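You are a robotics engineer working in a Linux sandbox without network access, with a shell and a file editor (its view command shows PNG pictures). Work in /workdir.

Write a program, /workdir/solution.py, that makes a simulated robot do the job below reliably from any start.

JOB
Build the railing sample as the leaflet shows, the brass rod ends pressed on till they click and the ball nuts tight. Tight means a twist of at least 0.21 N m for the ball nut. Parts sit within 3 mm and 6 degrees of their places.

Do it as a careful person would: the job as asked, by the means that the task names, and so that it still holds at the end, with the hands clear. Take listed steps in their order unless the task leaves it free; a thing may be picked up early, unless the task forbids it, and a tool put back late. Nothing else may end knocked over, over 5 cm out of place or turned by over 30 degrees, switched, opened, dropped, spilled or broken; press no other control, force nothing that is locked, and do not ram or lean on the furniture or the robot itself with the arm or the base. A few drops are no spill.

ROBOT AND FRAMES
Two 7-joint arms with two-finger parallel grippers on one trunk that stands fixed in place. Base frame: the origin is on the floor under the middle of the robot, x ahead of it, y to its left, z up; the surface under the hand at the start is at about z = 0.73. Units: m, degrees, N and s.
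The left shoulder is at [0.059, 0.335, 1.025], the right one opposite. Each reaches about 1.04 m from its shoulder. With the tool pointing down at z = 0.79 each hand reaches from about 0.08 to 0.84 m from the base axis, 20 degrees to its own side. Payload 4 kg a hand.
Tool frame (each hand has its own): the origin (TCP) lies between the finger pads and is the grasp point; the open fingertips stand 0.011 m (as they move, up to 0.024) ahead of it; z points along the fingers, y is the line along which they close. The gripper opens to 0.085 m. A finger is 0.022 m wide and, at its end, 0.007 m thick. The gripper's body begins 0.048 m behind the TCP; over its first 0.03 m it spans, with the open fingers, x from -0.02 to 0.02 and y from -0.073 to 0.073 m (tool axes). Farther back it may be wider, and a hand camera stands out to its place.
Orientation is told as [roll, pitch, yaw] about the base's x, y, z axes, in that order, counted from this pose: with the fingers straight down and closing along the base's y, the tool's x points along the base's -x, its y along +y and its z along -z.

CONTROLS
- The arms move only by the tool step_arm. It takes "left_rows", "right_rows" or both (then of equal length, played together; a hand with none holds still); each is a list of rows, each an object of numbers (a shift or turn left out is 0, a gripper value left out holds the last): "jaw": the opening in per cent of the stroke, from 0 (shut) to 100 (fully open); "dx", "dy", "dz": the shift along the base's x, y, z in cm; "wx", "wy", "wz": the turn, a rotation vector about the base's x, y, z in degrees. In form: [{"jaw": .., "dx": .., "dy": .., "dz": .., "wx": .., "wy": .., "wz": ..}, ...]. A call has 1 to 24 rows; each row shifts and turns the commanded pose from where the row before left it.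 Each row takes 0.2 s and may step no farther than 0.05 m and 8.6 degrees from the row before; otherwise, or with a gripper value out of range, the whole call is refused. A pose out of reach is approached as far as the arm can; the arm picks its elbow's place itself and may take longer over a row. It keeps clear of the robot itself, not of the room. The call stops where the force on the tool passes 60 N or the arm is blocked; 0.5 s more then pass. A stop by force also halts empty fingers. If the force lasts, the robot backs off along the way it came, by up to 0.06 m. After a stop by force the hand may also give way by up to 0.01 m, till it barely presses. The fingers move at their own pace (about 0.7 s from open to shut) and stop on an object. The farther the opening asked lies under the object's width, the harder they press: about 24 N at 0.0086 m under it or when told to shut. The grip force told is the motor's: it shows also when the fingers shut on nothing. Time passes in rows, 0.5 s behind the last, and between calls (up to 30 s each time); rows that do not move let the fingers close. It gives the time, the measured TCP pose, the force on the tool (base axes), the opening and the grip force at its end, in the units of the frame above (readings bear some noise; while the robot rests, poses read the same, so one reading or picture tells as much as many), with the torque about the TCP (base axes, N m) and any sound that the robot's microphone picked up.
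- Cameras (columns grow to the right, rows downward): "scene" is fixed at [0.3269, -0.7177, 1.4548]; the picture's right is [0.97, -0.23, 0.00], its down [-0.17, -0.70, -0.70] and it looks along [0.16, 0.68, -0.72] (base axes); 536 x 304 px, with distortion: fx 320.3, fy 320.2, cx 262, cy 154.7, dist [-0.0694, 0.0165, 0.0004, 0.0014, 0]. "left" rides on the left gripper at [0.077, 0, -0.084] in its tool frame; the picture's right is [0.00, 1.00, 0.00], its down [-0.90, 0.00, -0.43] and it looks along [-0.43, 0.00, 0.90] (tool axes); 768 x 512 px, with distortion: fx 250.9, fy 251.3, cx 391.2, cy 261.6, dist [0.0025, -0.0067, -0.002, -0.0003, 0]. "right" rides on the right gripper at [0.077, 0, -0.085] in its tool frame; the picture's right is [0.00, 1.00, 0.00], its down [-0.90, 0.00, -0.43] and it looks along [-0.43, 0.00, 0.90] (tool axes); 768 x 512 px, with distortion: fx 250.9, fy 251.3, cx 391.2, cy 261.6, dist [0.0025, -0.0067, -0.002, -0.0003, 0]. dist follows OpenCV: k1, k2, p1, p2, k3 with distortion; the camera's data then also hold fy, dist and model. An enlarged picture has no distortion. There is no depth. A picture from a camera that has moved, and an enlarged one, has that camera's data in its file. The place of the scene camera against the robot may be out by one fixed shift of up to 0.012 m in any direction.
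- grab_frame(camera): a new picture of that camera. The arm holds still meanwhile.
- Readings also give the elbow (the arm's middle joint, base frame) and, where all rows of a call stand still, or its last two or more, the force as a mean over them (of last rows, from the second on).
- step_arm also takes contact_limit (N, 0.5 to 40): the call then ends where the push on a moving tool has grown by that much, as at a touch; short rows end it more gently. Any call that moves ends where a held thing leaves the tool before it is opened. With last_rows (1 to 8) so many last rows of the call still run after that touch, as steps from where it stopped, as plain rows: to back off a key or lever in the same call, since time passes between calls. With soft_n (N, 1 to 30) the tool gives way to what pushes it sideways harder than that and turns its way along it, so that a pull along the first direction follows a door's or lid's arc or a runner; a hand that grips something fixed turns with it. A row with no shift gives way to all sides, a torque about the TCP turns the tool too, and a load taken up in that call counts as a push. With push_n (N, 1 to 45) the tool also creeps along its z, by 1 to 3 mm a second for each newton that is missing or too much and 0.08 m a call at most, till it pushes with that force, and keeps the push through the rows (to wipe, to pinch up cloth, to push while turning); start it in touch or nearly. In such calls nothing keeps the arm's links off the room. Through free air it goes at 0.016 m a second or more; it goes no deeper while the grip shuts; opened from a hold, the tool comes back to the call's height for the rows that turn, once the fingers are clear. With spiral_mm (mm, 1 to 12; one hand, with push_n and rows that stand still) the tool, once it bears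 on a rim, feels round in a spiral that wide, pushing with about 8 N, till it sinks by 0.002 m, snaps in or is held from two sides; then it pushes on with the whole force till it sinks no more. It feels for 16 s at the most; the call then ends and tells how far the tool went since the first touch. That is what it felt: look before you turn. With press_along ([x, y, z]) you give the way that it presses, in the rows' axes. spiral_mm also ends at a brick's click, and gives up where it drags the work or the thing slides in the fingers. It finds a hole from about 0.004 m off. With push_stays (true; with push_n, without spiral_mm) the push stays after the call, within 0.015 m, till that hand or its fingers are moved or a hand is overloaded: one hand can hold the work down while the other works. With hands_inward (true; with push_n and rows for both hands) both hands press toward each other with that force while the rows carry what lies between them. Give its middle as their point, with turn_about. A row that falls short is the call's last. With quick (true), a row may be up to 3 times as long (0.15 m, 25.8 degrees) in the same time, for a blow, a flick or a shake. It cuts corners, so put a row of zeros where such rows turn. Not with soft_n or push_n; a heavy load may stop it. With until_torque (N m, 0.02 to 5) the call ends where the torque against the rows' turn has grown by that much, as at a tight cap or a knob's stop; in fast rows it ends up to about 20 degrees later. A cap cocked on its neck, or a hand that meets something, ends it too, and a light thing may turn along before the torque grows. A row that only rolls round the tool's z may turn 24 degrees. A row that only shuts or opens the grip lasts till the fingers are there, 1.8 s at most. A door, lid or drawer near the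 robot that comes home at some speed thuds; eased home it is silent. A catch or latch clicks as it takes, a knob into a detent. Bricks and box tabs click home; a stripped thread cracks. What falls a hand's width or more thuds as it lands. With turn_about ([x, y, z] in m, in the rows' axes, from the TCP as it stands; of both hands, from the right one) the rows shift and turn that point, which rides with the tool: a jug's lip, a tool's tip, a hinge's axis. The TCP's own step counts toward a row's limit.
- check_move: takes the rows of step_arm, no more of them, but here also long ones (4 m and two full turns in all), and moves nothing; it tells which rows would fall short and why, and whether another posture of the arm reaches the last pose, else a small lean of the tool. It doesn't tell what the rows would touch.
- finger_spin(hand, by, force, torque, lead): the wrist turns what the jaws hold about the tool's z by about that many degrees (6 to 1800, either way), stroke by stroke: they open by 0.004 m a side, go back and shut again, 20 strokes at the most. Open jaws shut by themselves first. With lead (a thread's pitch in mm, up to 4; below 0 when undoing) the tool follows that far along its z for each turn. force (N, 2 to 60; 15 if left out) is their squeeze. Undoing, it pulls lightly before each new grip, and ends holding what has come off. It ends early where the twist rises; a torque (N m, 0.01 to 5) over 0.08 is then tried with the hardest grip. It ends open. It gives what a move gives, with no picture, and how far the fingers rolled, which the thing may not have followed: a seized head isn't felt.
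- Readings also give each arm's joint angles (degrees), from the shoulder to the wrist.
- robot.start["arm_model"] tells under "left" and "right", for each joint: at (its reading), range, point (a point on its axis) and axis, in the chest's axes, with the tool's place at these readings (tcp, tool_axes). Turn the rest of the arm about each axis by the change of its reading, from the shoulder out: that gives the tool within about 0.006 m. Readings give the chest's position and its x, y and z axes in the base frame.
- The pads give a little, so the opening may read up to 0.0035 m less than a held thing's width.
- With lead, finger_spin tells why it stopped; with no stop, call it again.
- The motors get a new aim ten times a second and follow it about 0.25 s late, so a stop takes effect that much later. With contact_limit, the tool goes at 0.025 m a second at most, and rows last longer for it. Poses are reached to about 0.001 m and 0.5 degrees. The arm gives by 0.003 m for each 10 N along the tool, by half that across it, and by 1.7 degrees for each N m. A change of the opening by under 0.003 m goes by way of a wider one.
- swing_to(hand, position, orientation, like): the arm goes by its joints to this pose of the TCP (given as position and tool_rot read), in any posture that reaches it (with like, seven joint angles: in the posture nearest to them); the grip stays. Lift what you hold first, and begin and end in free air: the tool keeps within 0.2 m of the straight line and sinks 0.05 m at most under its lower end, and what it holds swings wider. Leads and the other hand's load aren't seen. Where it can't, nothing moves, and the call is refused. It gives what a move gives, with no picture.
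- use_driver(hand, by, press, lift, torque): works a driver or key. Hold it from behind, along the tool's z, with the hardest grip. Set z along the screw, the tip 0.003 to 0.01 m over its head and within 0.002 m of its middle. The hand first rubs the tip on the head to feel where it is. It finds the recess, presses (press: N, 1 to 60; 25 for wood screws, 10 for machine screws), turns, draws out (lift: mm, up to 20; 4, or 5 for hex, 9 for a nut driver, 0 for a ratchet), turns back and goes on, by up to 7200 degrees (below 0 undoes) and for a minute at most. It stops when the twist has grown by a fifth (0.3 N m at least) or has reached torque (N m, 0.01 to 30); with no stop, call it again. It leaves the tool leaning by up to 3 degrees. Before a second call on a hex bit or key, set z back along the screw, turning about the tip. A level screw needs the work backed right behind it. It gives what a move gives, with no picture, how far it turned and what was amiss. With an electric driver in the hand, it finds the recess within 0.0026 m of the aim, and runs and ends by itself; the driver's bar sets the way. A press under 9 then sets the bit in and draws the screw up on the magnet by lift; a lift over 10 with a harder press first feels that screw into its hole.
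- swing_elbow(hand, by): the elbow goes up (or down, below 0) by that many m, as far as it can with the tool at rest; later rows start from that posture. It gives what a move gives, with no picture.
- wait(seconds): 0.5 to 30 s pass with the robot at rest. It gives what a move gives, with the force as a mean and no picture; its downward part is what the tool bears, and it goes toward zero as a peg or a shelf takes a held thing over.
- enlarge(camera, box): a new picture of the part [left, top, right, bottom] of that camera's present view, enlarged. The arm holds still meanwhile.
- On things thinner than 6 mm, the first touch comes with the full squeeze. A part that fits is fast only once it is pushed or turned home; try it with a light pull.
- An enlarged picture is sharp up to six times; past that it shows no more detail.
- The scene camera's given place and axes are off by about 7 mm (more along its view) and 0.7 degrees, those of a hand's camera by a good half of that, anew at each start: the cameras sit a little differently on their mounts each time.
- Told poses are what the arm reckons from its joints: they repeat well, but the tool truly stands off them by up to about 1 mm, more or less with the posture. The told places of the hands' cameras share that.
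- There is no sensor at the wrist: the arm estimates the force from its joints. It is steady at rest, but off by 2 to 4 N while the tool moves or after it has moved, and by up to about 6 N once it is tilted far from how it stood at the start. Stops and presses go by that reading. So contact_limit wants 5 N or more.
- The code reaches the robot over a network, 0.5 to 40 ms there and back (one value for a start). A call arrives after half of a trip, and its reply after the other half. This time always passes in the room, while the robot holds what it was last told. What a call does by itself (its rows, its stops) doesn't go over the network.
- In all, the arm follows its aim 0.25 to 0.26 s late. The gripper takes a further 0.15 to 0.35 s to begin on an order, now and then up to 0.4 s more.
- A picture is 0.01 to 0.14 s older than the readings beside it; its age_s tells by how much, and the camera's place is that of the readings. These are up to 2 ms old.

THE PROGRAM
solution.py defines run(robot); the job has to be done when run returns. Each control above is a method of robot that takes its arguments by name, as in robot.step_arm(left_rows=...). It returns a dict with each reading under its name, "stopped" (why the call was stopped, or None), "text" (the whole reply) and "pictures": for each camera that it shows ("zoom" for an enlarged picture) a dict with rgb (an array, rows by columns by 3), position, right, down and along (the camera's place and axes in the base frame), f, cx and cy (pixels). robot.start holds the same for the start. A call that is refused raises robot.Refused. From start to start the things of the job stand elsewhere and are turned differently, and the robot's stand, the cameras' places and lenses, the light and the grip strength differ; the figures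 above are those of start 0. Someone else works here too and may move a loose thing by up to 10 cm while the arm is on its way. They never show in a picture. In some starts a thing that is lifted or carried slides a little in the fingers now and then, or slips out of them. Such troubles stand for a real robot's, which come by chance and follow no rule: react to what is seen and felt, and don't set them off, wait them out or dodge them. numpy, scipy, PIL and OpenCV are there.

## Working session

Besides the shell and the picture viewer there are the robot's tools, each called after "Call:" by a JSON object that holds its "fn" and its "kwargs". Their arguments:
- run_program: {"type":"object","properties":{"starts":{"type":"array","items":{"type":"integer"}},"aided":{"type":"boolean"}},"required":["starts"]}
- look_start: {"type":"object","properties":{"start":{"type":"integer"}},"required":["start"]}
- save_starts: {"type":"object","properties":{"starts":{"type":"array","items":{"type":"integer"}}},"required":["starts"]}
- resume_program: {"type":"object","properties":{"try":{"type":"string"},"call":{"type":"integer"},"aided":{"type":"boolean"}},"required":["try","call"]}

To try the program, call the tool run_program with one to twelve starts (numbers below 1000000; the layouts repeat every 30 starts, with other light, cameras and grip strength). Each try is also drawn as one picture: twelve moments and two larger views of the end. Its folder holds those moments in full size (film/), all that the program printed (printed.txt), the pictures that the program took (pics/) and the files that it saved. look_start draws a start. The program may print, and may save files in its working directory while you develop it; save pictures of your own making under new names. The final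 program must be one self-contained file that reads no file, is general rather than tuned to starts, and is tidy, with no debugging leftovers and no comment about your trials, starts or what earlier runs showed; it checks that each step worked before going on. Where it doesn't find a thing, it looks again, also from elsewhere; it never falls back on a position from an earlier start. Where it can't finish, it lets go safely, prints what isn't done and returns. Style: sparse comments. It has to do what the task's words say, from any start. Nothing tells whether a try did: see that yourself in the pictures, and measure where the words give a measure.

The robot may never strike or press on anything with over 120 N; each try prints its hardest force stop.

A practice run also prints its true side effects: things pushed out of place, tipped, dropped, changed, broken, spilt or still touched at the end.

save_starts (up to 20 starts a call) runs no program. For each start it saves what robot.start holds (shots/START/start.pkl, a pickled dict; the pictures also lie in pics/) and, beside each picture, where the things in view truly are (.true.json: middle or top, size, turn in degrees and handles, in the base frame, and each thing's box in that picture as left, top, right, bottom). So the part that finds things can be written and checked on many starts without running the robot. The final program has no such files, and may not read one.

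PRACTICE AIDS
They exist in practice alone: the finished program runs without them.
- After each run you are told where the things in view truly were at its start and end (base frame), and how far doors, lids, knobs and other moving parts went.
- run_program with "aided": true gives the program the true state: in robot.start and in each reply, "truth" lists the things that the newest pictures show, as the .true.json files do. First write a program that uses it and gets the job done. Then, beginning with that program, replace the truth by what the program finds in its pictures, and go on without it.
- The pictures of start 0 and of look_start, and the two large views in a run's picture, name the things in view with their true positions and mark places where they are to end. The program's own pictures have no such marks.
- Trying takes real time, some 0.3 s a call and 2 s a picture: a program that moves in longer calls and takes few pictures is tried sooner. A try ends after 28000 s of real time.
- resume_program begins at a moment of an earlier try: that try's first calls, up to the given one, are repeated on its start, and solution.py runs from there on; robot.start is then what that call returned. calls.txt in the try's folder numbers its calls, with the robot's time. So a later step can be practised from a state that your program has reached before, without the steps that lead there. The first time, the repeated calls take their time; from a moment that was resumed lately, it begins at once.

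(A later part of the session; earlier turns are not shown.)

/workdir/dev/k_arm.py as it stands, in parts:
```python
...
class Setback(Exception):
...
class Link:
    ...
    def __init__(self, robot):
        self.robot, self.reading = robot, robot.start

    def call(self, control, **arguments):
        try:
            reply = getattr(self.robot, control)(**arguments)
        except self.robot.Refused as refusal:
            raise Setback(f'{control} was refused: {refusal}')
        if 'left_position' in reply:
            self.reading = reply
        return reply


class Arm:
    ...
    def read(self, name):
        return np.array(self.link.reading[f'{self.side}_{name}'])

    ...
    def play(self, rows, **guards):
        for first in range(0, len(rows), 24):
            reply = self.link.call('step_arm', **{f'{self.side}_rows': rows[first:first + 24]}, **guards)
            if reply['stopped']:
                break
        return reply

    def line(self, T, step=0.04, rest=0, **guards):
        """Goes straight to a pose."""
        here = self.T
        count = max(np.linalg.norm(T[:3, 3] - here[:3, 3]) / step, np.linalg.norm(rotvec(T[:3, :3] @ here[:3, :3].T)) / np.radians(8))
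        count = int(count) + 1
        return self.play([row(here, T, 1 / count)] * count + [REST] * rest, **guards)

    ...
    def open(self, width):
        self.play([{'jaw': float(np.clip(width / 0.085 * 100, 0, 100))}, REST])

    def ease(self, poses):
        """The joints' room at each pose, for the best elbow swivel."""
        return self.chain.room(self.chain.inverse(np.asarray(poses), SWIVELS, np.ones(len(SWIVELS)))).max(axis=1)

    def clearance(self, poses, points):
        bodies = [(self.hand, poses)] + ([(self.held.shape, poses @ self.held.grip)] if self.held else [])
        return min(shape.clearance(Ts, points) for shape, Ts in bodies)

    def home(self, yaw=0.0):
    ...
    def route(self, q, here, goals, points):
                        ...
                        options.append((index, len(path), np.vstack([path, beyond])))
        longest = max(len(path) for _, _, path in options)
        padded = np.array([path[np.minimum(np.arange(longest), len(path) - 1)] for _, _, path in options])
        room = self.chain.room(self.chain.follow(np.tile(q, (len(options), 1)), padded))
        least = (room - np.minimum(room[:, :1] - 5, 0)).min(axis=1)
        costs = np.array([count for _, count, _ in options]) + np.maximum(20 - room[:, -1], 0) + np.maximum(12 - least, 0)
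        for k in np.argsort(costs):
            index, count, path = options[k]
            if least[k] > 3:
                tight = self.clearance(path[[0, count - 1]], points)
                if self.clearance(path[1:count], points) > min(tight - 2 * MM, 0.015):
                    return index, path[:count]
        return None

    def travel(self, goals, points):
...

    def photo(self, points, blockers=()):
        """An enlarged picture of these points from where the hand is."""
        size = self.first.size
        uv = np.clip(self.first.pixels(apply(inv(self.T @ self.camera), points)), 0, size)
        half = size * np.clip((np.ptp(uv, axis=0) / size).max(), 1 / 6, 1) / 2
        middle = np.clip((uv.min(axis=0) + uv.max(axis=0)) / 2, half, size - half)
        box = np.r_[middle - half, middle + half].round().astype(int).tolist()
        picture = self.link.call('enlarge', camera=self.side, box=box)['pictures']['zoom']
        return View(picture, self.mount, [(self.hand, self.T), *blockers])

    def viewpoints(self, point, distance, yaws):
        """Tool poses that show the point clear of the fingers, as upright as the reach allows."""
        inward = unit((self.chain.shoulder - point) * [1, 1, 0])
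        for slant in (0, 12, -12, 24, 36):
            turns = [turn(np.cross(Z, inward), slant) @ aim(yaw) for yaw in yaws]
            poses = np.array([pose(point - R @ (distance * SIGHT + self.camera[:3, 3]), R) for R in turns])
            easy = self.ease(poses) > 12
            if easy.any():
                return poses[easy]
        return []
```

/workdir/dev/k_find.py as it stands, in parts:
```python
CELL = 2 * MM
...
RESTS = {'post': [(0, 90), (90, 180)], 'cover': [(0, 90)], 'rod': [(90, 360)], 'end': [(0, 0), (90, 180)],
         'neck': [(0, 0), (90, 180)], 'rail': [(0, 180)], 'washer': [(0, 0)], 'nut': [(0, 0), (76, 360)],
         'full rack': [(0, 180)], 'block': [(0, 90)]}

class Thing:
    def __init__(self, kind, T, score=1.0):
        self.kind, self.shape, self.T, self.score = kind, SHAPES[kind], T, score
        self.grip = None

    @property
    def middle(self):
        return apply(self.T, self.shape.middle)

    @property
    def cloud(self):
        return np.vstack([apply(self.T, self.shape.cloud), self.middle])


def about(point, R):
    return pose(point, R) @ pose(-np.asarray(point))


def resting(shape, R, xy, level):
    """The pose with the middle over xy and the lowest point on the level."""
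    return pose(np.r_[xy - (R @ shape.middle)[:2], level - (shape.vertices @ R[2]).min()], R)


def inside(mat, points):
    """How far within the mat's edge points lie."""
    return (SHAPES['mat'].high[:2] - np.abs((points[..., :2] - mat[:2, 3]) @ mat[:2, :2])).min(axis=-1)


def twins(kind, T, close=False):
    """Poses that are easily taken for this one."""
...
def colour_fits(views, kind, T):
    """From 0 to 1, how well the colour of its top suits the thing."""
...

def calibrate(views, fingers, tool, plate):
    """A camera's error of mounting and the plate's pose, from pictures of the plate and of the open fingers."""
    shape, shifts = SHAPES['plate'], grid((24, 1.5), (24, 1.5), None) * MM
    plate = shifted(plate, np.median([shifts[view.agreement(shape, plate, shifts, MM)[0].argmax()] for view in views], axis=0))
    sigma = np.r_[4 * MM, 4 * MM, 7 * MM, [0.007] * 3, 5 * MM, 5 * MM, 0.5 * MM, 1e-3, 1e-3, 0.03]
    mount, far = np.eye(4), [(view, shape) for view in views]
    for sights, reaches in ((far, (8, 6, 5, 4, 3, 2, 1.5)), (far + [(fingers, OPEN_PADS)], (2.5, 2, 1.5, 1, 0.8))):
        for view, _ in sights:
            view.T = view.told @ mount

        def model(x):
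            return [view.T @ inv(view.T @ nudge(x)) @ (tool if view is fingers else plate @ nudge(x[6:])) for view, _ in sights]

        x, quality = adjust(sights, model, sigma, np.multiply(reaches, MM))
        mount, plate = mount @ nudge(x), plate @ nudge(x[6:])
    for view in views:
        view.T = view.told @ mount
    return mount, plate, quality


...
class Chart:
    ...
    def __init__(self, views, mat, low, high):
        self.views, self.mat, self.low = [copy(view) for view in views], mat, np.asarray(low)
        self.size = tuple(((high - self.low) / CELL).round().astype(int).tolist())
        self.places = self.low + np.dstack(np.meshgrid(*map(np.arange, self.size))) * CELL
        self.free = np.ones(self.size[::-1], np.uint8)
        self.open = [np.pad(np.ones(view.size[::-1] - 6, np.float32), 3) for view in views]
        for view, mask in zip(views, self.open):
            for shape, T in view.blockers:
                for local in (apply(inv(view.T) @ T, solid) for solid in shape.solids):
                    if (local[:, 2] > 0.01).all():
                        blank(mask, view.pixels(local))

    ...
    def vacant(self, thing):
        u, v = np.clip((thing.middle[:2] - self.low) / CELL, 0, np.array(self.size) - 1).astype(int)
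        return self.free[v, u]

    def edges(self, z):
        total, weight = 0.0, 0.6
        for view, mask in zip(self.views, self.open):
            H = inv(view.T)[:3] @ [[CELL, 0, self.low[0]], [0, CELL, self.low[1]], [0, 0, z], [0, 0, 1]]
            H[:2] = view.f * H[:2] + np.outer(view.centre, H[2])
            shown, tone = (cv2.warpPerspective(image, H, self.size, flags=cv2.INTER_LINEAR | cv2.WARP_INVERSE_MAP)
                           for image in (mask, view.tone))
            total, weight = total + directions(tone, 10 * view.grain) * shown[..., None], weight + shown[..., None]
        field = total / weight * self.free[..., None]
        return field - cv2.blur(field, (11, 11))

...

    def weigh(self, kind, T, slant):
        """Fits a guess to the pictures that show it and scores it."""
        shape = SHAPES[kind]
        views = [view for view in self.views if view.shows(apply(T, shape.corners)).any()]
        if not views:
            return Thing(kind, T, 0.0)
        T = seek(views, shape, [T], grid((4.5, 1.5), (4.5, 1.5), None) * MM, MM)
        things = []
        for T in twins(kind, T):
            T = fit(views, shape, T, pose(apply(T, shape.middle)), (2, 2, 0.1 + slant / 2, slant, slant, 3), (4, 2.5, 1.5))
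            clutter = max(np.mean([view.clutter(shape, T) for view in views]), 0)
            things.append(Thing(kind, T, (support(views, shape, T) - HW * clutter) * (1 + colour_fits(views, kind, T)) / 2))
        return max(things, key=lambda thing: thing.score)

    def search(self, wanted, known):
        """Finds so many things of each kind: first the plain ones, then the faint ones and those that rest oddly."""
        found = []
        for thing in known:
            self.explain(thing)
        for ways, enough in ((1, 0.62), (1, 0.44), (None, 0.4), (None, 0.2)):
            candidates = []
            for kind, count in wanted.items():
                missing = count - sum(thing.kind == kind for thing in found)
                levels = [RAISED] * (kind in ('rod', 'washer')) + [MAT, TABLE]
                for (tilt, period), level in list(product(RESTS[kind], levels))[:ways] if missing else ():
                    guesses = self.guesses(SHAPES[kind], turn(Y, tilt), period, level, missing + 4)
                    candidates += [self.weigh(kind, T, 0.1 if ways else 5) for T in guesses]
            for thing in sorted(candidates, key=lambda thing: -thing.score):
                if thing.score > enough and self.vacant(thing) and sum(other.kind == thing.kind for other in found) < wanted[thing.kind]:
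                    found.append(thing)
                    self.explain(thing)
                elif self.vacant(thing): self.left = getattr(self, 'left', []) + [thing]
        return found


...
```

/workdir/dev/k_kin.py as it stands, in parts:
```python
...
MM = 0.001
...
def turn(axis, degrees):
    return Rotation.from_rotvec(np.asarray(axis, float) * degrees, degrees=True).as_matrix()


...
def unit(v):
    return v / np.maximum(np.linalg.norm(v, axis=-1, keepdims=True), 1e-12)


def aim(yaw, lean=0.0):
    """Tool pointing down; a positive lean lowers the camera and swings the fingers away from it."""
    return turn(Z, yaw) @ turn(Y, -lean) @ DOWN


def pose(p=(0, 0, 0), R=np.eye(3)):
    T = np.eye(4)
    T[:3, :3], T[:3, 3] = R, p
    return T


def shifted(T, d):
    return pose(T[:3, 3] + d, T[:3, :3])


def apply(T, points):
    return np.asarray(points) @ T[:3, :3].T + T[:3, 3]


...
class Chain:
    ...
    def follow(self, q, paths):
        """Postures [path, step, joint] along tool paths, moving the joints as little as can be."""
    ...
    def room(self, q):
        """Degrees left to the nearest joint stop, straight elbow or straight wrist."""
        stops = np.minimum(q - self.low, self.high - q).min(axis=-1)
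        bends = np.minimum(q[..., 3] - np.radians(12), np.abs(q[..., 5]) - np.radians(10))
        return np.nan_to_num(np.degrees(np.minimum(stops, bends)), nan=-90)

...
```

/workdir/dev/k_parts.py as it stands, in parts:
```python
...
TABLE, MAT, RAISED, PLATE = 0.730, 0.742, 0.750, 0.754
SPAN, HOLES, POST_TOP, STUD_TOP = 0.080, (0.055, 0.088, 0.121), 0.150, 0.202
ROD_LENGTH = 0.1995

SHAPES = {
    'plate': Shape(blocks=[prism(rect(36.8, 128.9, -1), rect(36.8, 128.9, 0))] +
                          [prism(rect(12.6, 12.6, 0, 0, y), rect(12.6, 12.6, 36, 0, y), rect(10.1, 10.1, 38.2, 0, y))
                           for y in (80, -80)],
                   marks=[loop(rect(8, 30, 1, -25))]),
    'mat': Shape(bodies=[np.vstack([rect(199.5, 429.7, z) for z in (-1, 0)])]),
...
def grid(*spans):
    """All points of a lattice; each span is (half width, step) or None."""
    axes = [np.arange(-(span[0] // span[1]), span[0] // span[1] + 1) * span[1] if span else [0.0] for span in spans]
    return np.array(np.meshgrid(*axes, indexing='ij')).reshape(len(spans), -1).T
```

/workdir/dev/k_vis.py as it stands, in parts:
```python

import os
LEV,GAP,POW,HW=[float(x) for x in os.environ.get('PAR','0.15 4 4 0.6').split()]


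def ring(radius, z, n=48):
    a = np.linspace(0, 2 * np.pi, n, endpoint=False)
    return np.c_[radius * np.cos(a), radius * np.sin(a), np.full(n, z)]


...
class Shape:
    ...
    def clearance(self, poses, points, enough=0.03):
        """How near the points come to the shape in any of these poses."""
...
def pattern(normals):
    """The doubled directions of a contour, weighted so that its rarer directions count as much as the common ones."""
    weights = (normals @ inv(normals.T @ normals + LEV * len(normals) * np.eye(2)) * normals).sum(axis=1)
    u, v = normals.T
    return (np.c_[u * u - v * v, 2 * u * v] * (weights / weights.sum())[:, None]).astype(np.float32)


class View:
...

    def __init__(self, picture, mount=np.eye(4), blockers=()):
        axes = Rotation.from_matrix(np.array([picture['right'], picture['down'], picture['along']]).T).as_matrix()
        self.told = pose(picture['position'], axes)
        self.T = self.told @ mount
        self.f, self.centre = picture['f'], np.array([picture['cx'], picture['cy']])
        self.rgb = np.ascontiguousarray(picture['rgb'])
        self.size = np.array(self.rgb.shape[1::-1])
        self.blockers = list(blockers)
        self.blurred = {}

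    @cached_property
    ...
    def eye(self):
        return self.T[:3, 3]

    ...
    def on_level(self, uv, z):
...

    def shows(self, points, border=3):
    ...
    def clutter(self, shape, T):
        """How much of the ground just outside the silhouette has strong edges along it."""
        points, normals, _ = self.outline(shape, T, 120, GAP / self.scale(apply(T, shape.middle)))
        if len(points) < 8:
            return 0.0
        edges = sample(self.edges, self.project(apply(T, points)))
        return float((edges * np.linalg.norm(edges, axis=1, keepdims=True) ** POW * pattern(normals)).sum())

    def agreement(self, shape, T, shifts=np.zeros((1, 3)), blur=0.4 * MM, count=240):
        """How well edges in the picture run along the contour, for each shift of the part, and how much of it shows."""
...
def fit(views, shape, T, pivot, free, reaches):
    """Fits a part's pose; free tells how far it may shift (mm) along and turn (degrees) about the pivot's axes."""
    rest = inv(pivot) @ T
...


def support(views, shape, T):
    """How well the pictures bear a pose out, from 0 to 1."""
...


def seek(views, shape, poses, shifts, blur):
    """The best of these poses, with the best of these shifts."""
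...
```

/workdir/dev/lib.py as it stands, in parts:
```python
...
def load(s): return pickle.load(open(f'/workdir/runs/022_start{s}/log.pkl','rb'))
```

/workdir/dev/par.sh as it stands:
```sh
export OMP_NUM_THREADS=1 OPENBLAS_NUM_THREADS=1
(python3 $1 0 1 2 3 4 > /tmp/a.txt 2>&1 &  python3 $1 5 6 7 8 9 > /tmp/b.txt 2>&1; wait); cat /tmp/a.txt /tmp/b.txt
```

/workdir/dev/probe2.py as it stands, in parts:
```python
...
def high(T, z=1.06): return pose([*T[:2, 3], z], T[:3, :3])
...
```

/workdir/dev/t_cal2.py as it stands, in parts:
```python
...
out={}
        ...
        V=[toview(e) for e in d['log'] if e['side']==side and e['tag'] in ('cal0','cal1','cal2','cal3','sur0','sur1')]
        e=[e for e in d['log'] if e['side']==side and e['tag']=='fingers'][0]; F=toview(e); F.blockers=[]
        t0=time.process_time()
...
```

```bash
cd /workdir/dev && python - <<'E'
import re
s=open('k_vis.py').read()
s=s.replace("\nimport os\nLEV,GAP,POW,HW=[float(x) for x in os.environ.get('PAR','0.15 4 4 0.6').split()]\n","")
s=s.replace("LEV * len","0.15 * len").replace("GAP / self","4 / self").replace("** POW","** 4")
s=s.replace("def __init__(self, picture, mount=np.eye(4), blockers=()):","def __init__(self, picture, mount=np.eye(4), hands=()):")
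s=s.replace("""        self.blockers = list(blockers)
        self.blurred = {}
""","""        self.hands = self.blockers = list(hands)
        self.blurred = {}

    def among(self, things):
        self.blockers = self.hands + [(thing.shape, thing.T) for thing in things]
        return self
""")
open('k_vis.py','w').write(s)

s=open('k_find.py').read()
s=s.replace("HW * clutter","0.6 * clutter").replace("                elif self.vacant(thing): self.left = getattr(self, 'left', []) + [thing]\n","")
s=s.replace("""class Thing:
    def __init__(self, kind, T, score=1.0):
        self.kind, self.shape, self.T, self.score = kind, SHAPES[kind], T, score
        self.grip = None
""","""class Thing:
    \"\"\"A part or fixture; it is plain if it rests squarely on a known level.\"\"\"

    def __init__(self, kind, T, score=1.0, plain=True):
        self.kind, self.shape, self.T, self.score, self.plain = kind, SHAPES[kind], T, score, plain
        self.grip = None
""")
s=s.replace("""        return np.vstack([apply(self.T, self.shape.cloud), self.middle])
""","""        return np.vstack([apply(self.T, self.shape.cloud), self.middle])

    def box(self, margin):
        corners = self.shape.corners
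        return apply(self.T, corners + margin * np.sign(corners - self.shape.middle))
""")
s=s.replace("""            for shape, T in view.blockers:
                for local""","""            for shape, T in view.hands:
                for local""")
a=s.index("    def weigh(self, kind, T, slant):"); b=s.index("    def search(self")
s=s[:a]+s[b:]
s=s.replace("self.weigh(kind, T, 0.1 if ways else 5)","weigh(self.views, kind, T, 0 if ways else 5)")
s=s.replace("def calibrate(views",'''def weigh(views, kind, T, slant=0, close=False):
    """Fits a guess, which may be tilted by so many degrees, to the pictures that show it and scores it."""
    shape = SHAPES[kind]
    views = [view for view in views if view.shows(apply(T, shape.corners)).any()]
    if not views:
        return Thing(kind, T, 0.0)
    span, reaches = ((7, 1), (2.5, 1.5, 1, 0.7)) if close else ((4.5, 1.5), (4, 2.5, 1.5))
    T = seek(views, shape, [T], grid(span, span, None) * MM, 0.7 * span[1] * MM if close else MM)
    things = []
    for T in twins(kind, T, close):
        T = fit(views, shape, T, pose(apply(T, shape.middle)), (2, 2, 0.15 + slant / 2, 0.1 + slant, 0.1 + slant, 3), reaches)
        clutter = 0 if close else max(np.mean([view.clutter(shape, T) for view in views]), 0)
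        score = (support(views, shape, T) - 0.6 * clutter) * (1 + colour_fits(views, kind, T)) / 2
        things.append(Thing(kind, T, score, not slant))
    return max(things, key=lambda thing: thing.score)


def study(views, thing, mat):
    """Tries all the ways in which a thing may rest where it is."""
    kind, shape, middle = thing.kind, thing.shape, thing.middle
    edge = inside(mat, middle)
    levels = [RAISED] * (kind in ('rod', 'washer')) + [MAT] * int(edge > -0.02) + [TABLE] * int(edge < 0.02)
    axis = thing.T[:3, 0 if abs(thing.T[2, 2]) > 0.7 else 2]
    heading, shifts = np.degrees(np.arctan2(axis[1], axis[0])), grid((12, 1.5), (12, 1.5), None) * MM
    square = []
    for (tilt, period), level in product(RESTS[kind], levels):
        yaws = heading + np.arange(0, period + 1, 10 if shape.radius < 0.05 else 90)
        poses = [resting(shape, turn(Z, yaw) @ turn(Y, tilt), middle[:2], level) for yaw in yaws]
        square.append(weigh(views, kind, seek(views, shape, poses, shifts, MM), close=True))
    square.sort(key=lambda guess: -guess.score)
    slope = min(15, np.degrees(0.012 / shape.radius))
    tips = [np.eye(3)] + [turn(unit(direction), slope) for direction in ring(1, 0, 8)]
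    tipped, shifts = [], grid((6, 1.5), (6, 1.5), (9, 3)) * MM
    for guess in [thing] + square[:2]:
        T = seek(views, shape, [about(guess.middle, R) @ guess.T for R in tips], shifts, MM)
        tipped.append(weigh(views, kind, T, 6, close=True))
    return max(square + tipped, key=lambda guess: guess.score + 0.06 * guess.plain)


def spot_plate(views):
    """The plate's rough pose, by the red label on it."""
    shape, shifts, best, least = SHAPES['plate'], grid((30, 2), (30, 2), None) * MM, None, 0.1
    for view in views:
        r, g, b = view.rgb.astype(float).transpose(2, 0, 1)
        red = (r > 1.7 * g) & (r > 1.6 * b) & (r > 60) & (b > 0.7 * g)
        _, _, stats, centres = cv2.connectedComponentsWithStats(red.astype(np.uint8))
        for spot in view.on_level(centres[1:][stats[1:, 4] > 25], PLATE) + 0.025 * X:
            if 0.2 < spot[0] < 0.8 and abs(spot[1]) < 0.5:
                scores = np.multiply(*view.agreement(shape, pose(spot), shifts, 1.5 * MM))
                if scores.max() > least:
                    best, least = pose(spot + shifts[scores.argmax()]), scores.max()
    return best


def calibrate(views''')
s=s.replace("""    plate = shifted(plate, np.median([shifts[view.agreement(shape, plate, shifts, MM)[0].argmax()] for view in views], axis=0))
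""","""    turned = [plate @ pose(R=turn(Z, yaw)) for yaw in range(-9, 10, 3)]
    seen = np.median([seek([view], shape, turned, shifts, MM) for view in views], axis=0)
    plate = pose(seen[:3, 3], turn(Z, np.degrees(np.arctan2(seen[1, 0], seen[0, 0]))))
""")
s=s.replace("""        self.free = np.ones(self.size[::-1], np.uint8)
""","""        self.free = np.ones(self.size[::-1], np.uint8)
        middle = np.r_[self.places.mean(axis=(0, 1)), MAT]
        blurs = [(0.4 * CELL * view.f / (view.eye[2] - MAT)) ** 2 - 1 for view in views]
        self.tones = [cv2.GaussianBlur(view.tone, (0, 0), np.sqrt(blur)) if blur > 0.5 else view.tone for view, blur in zip(views, blurs)]
""").replace("        middle = np.r_[self.places.mean(axis=(0, 1)), MAT]\n","")
s=s.replace("for view, mask in zip(self.views, self.open):\n            H","for view, *images in zip(self.views, self.open, self.tones):\n            H").replace("for image in (mask, view.tone))","for image in images)")
open('k_find.py','w').write(s)

s=open('k_arm.py').read()
s=s.replace("""        self.robot, self.reading = robot, robot.start
""","""        self.robot, self.reading, self.heard = robot, robot.start, ''
""").replace("""            self.reading = reply
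        return reply
""","""            self.reading = reply
        self.heard += ''.join(line for line in reply['text'].splitlines() if line.startswith('heard'))
        return reply
""")
s=s.replace("""            if reply['stopped']:
                break
        return reply
""","""            if self.held and not self.holds(self.held.kind):
                raise Setback(f'the {self.held.kind} slipped out')
            if reply['stopped']:
                break
        return reply

    def holds(self, kind):
        return abs(self.read('opening') - WIDTHS[kind]) < 5 * MM
""")
s=s.replace("""        bodies = [(self.hand, poses)] + ([(self.held.shape, poses @ self.held.grip)] if self.held else [])
        return min(shape.clearance(Ts, points) for shape, Ts in bodies)
""","""        \"\"\"How near the hand and its load come to the points or to the mat.\"\"\"
        bodies = [(self.hand, poses)] + ([(self.held.shape, poses @ self.held.grip)] if self.held else [])
        return min(min(shape.clearance(Ts, points), (Ts[:, 2, :3] @ shape.vertices.T + Ts[:, 2, 3:]).min(initial=2) - MAT)
                   for shape, Ts in bodies)
""")
s=s.replace("""            if least[k] > 3:
                tight = self.clearance(path[[0, count - 1]], points)
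                if self.clearance(path[1:count], points) > min(tight - 2 * MM, 0.015):
                    return index, path[:count]
        return None
""","""            if least[k] > 3 and self.passes(path[:count], points):
                return index, path[:count]
        return None

    def passes(self, path, points):
        \"\"\"Whether a path keeps its distance; straight above its ends it may be as close as these are.\"\"\"
        free = np.ones(len(path), bool)
        for end in path[[0, -1]]:
            above = (np.abs(path - end)[:, :2] < 1e-3).all(axis=(1, 2))
            if self.clearance(path[above], points) < min(self.clearance(end[None], points) - 2 * MM, 0.008):
                return False
            free &= ~above
        return self.clearance(path[free], points) > 0.014
""")
s=s.replace("def photo(self, points, blockers=()):","def photo(self, points):").replace("[(self.hand, self.T), *blockers])","[(self.hand, self.T)])")
s=s.replace("def viewpoints(self, point, distance, yaws):","def viewpoints(self, point, distance, yaws, lean):").replace("slant) @ aim(yaw) for yaw","slant) @ aim(yaw, lean) for yaw")
s=s.replace("""    def ease(self, poses):""","""    def span(self, sense):
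        \"\"\"How many degrees the tool can still roll about its axis in this sense.\"\"\"
        path = np.array([self.T @ pose(R=turn(Z, sense * angle)) for angle in range(5, 400, 5)])
        q = self.chain.follow(np.radians(self.read('joint angles'))[None], path[None])[0, :, 6]
        return 5 * int(np.argmax(np.r_[sense * (q - q[0]) * np.sign(q[-1] - q[0]) * sense >= 0, True][:-1] & (np.minimum(q - self.chain.low[6], self.chain.high[6] - q) < 0.14)))

    def roll(self, degrees, sink=0.0):
        count = int(abs(degrees) / 23) + 1
        return self.play([{'wz': -degrees / count, 'dz': -100 * sink / count}] * count)

    def ease(self, poses):""")
a=s.index("        q = self.chain.follow(np.radians(self.read('joint angles'))[None], path[None])"); b=s.index("    def roll(")
s=s[:a]+"""        room = self.chain.room(self.chain.follow(np.radians(self.read('joint angles'))[None], path[None]))[0]
        return 5 * int(np.argmax(np.r_[room, -90] < min(room[0] - 1, 8)))

"""+s[b:]
open('k_arm.py','w').write(s)
s=open('k_parts.py').read()
s=s.replace("ROD_LENGTH = 0.1995\n","ROD_LENGTH = 0.1995\nWIDTHS = {'post': 0.030, 'cover': 0.052, 'rod': 0.010, 'end': 0.020, 'neck': 0.0255, 'rail': 0.040, 'washer': 0.036, 'nut': 0.034}\n")
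open('k_parts.py','w').write(s)
E
sed -i "s/F.blockers=\[\]/F.blockers=[]/" t_cal2.py; cp cal.pkl cal_old.pkl; OMP_NUM_THREADS=1 python t_cal2.py
sed -i '/C.left/d;/false:/d' t_find.py; sh par.sh t_find.py; python - <<'E'
import pickle,numpy as np
d=pickle.load(open('/workdir/shots/0/start.pkl','rb')); print(d['arm_model']['right']['range'])
E
```

```text
0 left mount [-0.23 -2.06 -3.71] [-0.13  0.18  0.43] P [427.35  10.81 753.73] [-0.    0.04  0.09] q 0.61 1.2
0 right mount [ 2.64 -1.66 -3.82] [-0.13 -0.3  -0.04] P [426.81   9.53 753.57] [-0.02  0.05 -0.12] q 0.73 1.0
1 left mount [ 0.01 -1.37  0.7 ] [-0.31 -0.03 -0.15] P [528.9   60.26 753.85] [-0.03  0.    0.06] q 0.79 1.1
1 right mount [ 1.12  0.77 -4.54] [ 0.   -0.04 -0.27] P [528.29  60.1  753.76] [-0.03 -0.02  0.05] q 0.82 1.0
2 left mount [-0.85 -2.28 -2.59] [-0.2   0.34 -0.24] P [577.68  11.79 754.05] [0.03 0.02 0.21] q 0.71 1.0
2 right mount [0.61 0.71 2.83] [-0.43 -0.21 -0.06] P [576.81  10.64 754.49] [-0.    0.03  0.01] q 0.7 1.0
3 left mount [ 2.66 -2.22  4.41] [ 0.57 -0.18 -0.06] P [478.33  60.15 754.07] [-0.02  0.02  0.  ] q 0.78 1.0
3 right mount [-4.95  0.61 -6.81] [ 0.13  0.37 -0.  ] P [478.39  59.98 754.01] [ 0.   -0.01  0.  ] q 0.83 1.0
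4 left mount [ 3.05 -3.82  1.81] [-0.19  0.06  0.18] P [427.52   9.92 753.37] [-0.02  0.03  0.04] q 0.79 0.9
4 right mount [-2.67  2.65 -1.87] [-0.68  0.16  0.22] P [428.36   8.66 754.16] [-0.02  0.03 -0.04] q 0.7 0.9
5 left mount [-1.29 -0.89 14.2 ] [0.07 0.19 0.51] P [528.   109.66 754.25] [-0.05  0.   -0.07] q 0.69 0.9
5 right mount [-0.41 -2.06  6.68] [-0.48  0.03 -0.32] P [527.61 109.77 754.32] [-0.01  0.   -0.01] q 0.76 0.9
6 left mount [-0.58  1.08 -0.7 ] [-0.3  -0.25  0.1 ] P [577.72  60.15 753.77] [-0.    0.03 -0.07] q 0.8 0.9
6 right mount [0.61 1.62 4.14] [-0.15 -0.01  0.  ] P [577.72  59.84 753.86] [-0.01  0.03 -0.07] q 0.79 1.0
7 left mount [0.78 2.22 5.74] [ 0.42 -0.23  0.91] P [529.05  59.61 754.76] [-0.05 -0.   -0.1 ] q 0.62 0.9
7 right mount [-2.39  3.17  0.32] [-0.06 -0.11  0.3 ] P [528.79  59.82 754.12] [ 0.    0.   -0.13] q 0.72 0.9
8 left mount [-1.84  0.9   5.24] [ 0.47  0.03 -0.25] P [427.3   60.49 753.83] [0.02 0.04 0.07] q 0.71 0.9
8 right mount [-2.54  2.71  1.98] [0.38 0.15 0.47] P [428.01  60.06 753.84] [ 0.02  0.01 -0.12] q 0.77 0.9
9 left mount [  2.06   2.82 -11.63] [-0.42 -0.23  0.12] P [528.59 -90.31 754.22] [-0.04  0.   -0.  ] q 0.71 0.9
9 right mount [ 6.64 -2.12 -6.05] [ 0.03 -0.48  0.15] P [528.07 -90.81 753.94] [-0.03  0.01 -0.12] q 0.73 0.8
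0 41s [-0.016 -0.001] post 0.55y-2 0.39 | cover 0.63 0.63 | end 0.68 0.56 0.53@-0.070,-0.115 | neck 0.73 0.58 | rail 0.71 | washer 0.51 0.49 | nut 0.58 0.53 | full rack 0.63@-0.062,0.288y0 | block 0.80 0.79
1 24s [-0.015  0.   ] post 0.76 0.68 | cover 0.59 0.59 | end 0.80 0.73@-0.191,-0.217 0.61 | neck 0.80 0.76 | rail 0.76 | washer 0.56 0.53 | nut 0.65 0.54 | full rack 0.59@-0.062,0.288y0 | block 0.79 0.77
2 27s [-0.016 -0.   ] post 0.51 0.48 | cover 0.56e3 0.54 | end 0.77 0.72@-0.183,-0.285 0.71 | neck 0.72 0.70 | rail 0.75 | washer 0.57 0.52 | nut 0.67 0.55 | full rack 0.52@-0.062,0.288y0 | block 0.77 0.62
3 35s [-0.014  0.   ] post 0.66 0.59t90/91 | cover 0.62 0.58 | end 0.76 0.66 0.60@-0.106,-0.069 | neck 0.76 0.74 | rail 0.63 | washer 0.55 0.51 | nut 0.65 0.63 | full rack 0.60@-0.061,0.288y-0 | block 0.76 0.75
4 33s [-0.014 -0.001] post 0.70 0.67 | cover 0.62 0.57 | end 0.72 0.61 0.60@-0.157,-0.155 | neck 0.75 0.71 | rail 0.75 | washer 0.63 0.54 | nut 0.51 0.35e7t76/77 | full rack 0.57@-0.060,0.288y-0 | block 0.78 0.78
5 35s [-0.015 -0.   ] post 0.55 0.58 | cover 0.65 0.58 | end 0.70 0.69 0.61@-0.158,-0.149 | neck 0.75 0.73 | rail 0.77 | washer 0.57 0.52 | nut 0.59 0.50 | full rack 0.52@-0.059,0.288y0 | block 0.78 0.76
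6 24s [-0.015 -0.   ] post 0.63 0.55 | cover 0.65 0.64 | end 0.72e3 0.71@0.014,-0.424 0.69 | neck 0.76 0.75 | rail 0.86 | washer 0.59 0.55 | nut 0.68 0.45 | full rack 0.57@-0.061,0.288y0 | block 0.79 0.79
7 33s [-0.014  0.   ] post 0.65 0.58 | cover 0.71 0.67 | end 0.73 0.57e5 0.54@-0.101,-0.265 | neck 0.73 0.60 | rail 0.76 | washer 0.56 0.49 | nut 0.49 0.36t5/0 | full rack 0.57@-0.059,0.288y-0 | block 0.80 0.79
8 26s [-0.015 -0.   ] post 0.64 0.50 | cover 0.63 0.56 | end 0.72 0.71@-0.126,-0.404 0.66 | neck 0.74 0.74 | rail 0.78 | washer 0.60 0.57 | nut 0.61 0.52 | full rack 0.54@-0.060,0.288y0 | block 0.81 0.79
9 40s [-0.016 -0.   ] post 0.64 0.41 | cover 0.57 0.41e10t3/16y-2 | end 0.73 0.55e4 0.50@0.038,-0.484t7 | neck 0.70 0.68 | rail 0.79 | washer 0.57 0.56 | nut 0.48 0.45 | full rack 0.57@-0.061,0.288y0 | block 0.71 0.70
[[-175.0, 175.0], [-126.0, 126.0], [-175.0, 175.0], [2.0, 145.0], [-175.0, 175.0], [-117.0, 117.0], [-175.0, 175.0]]
```

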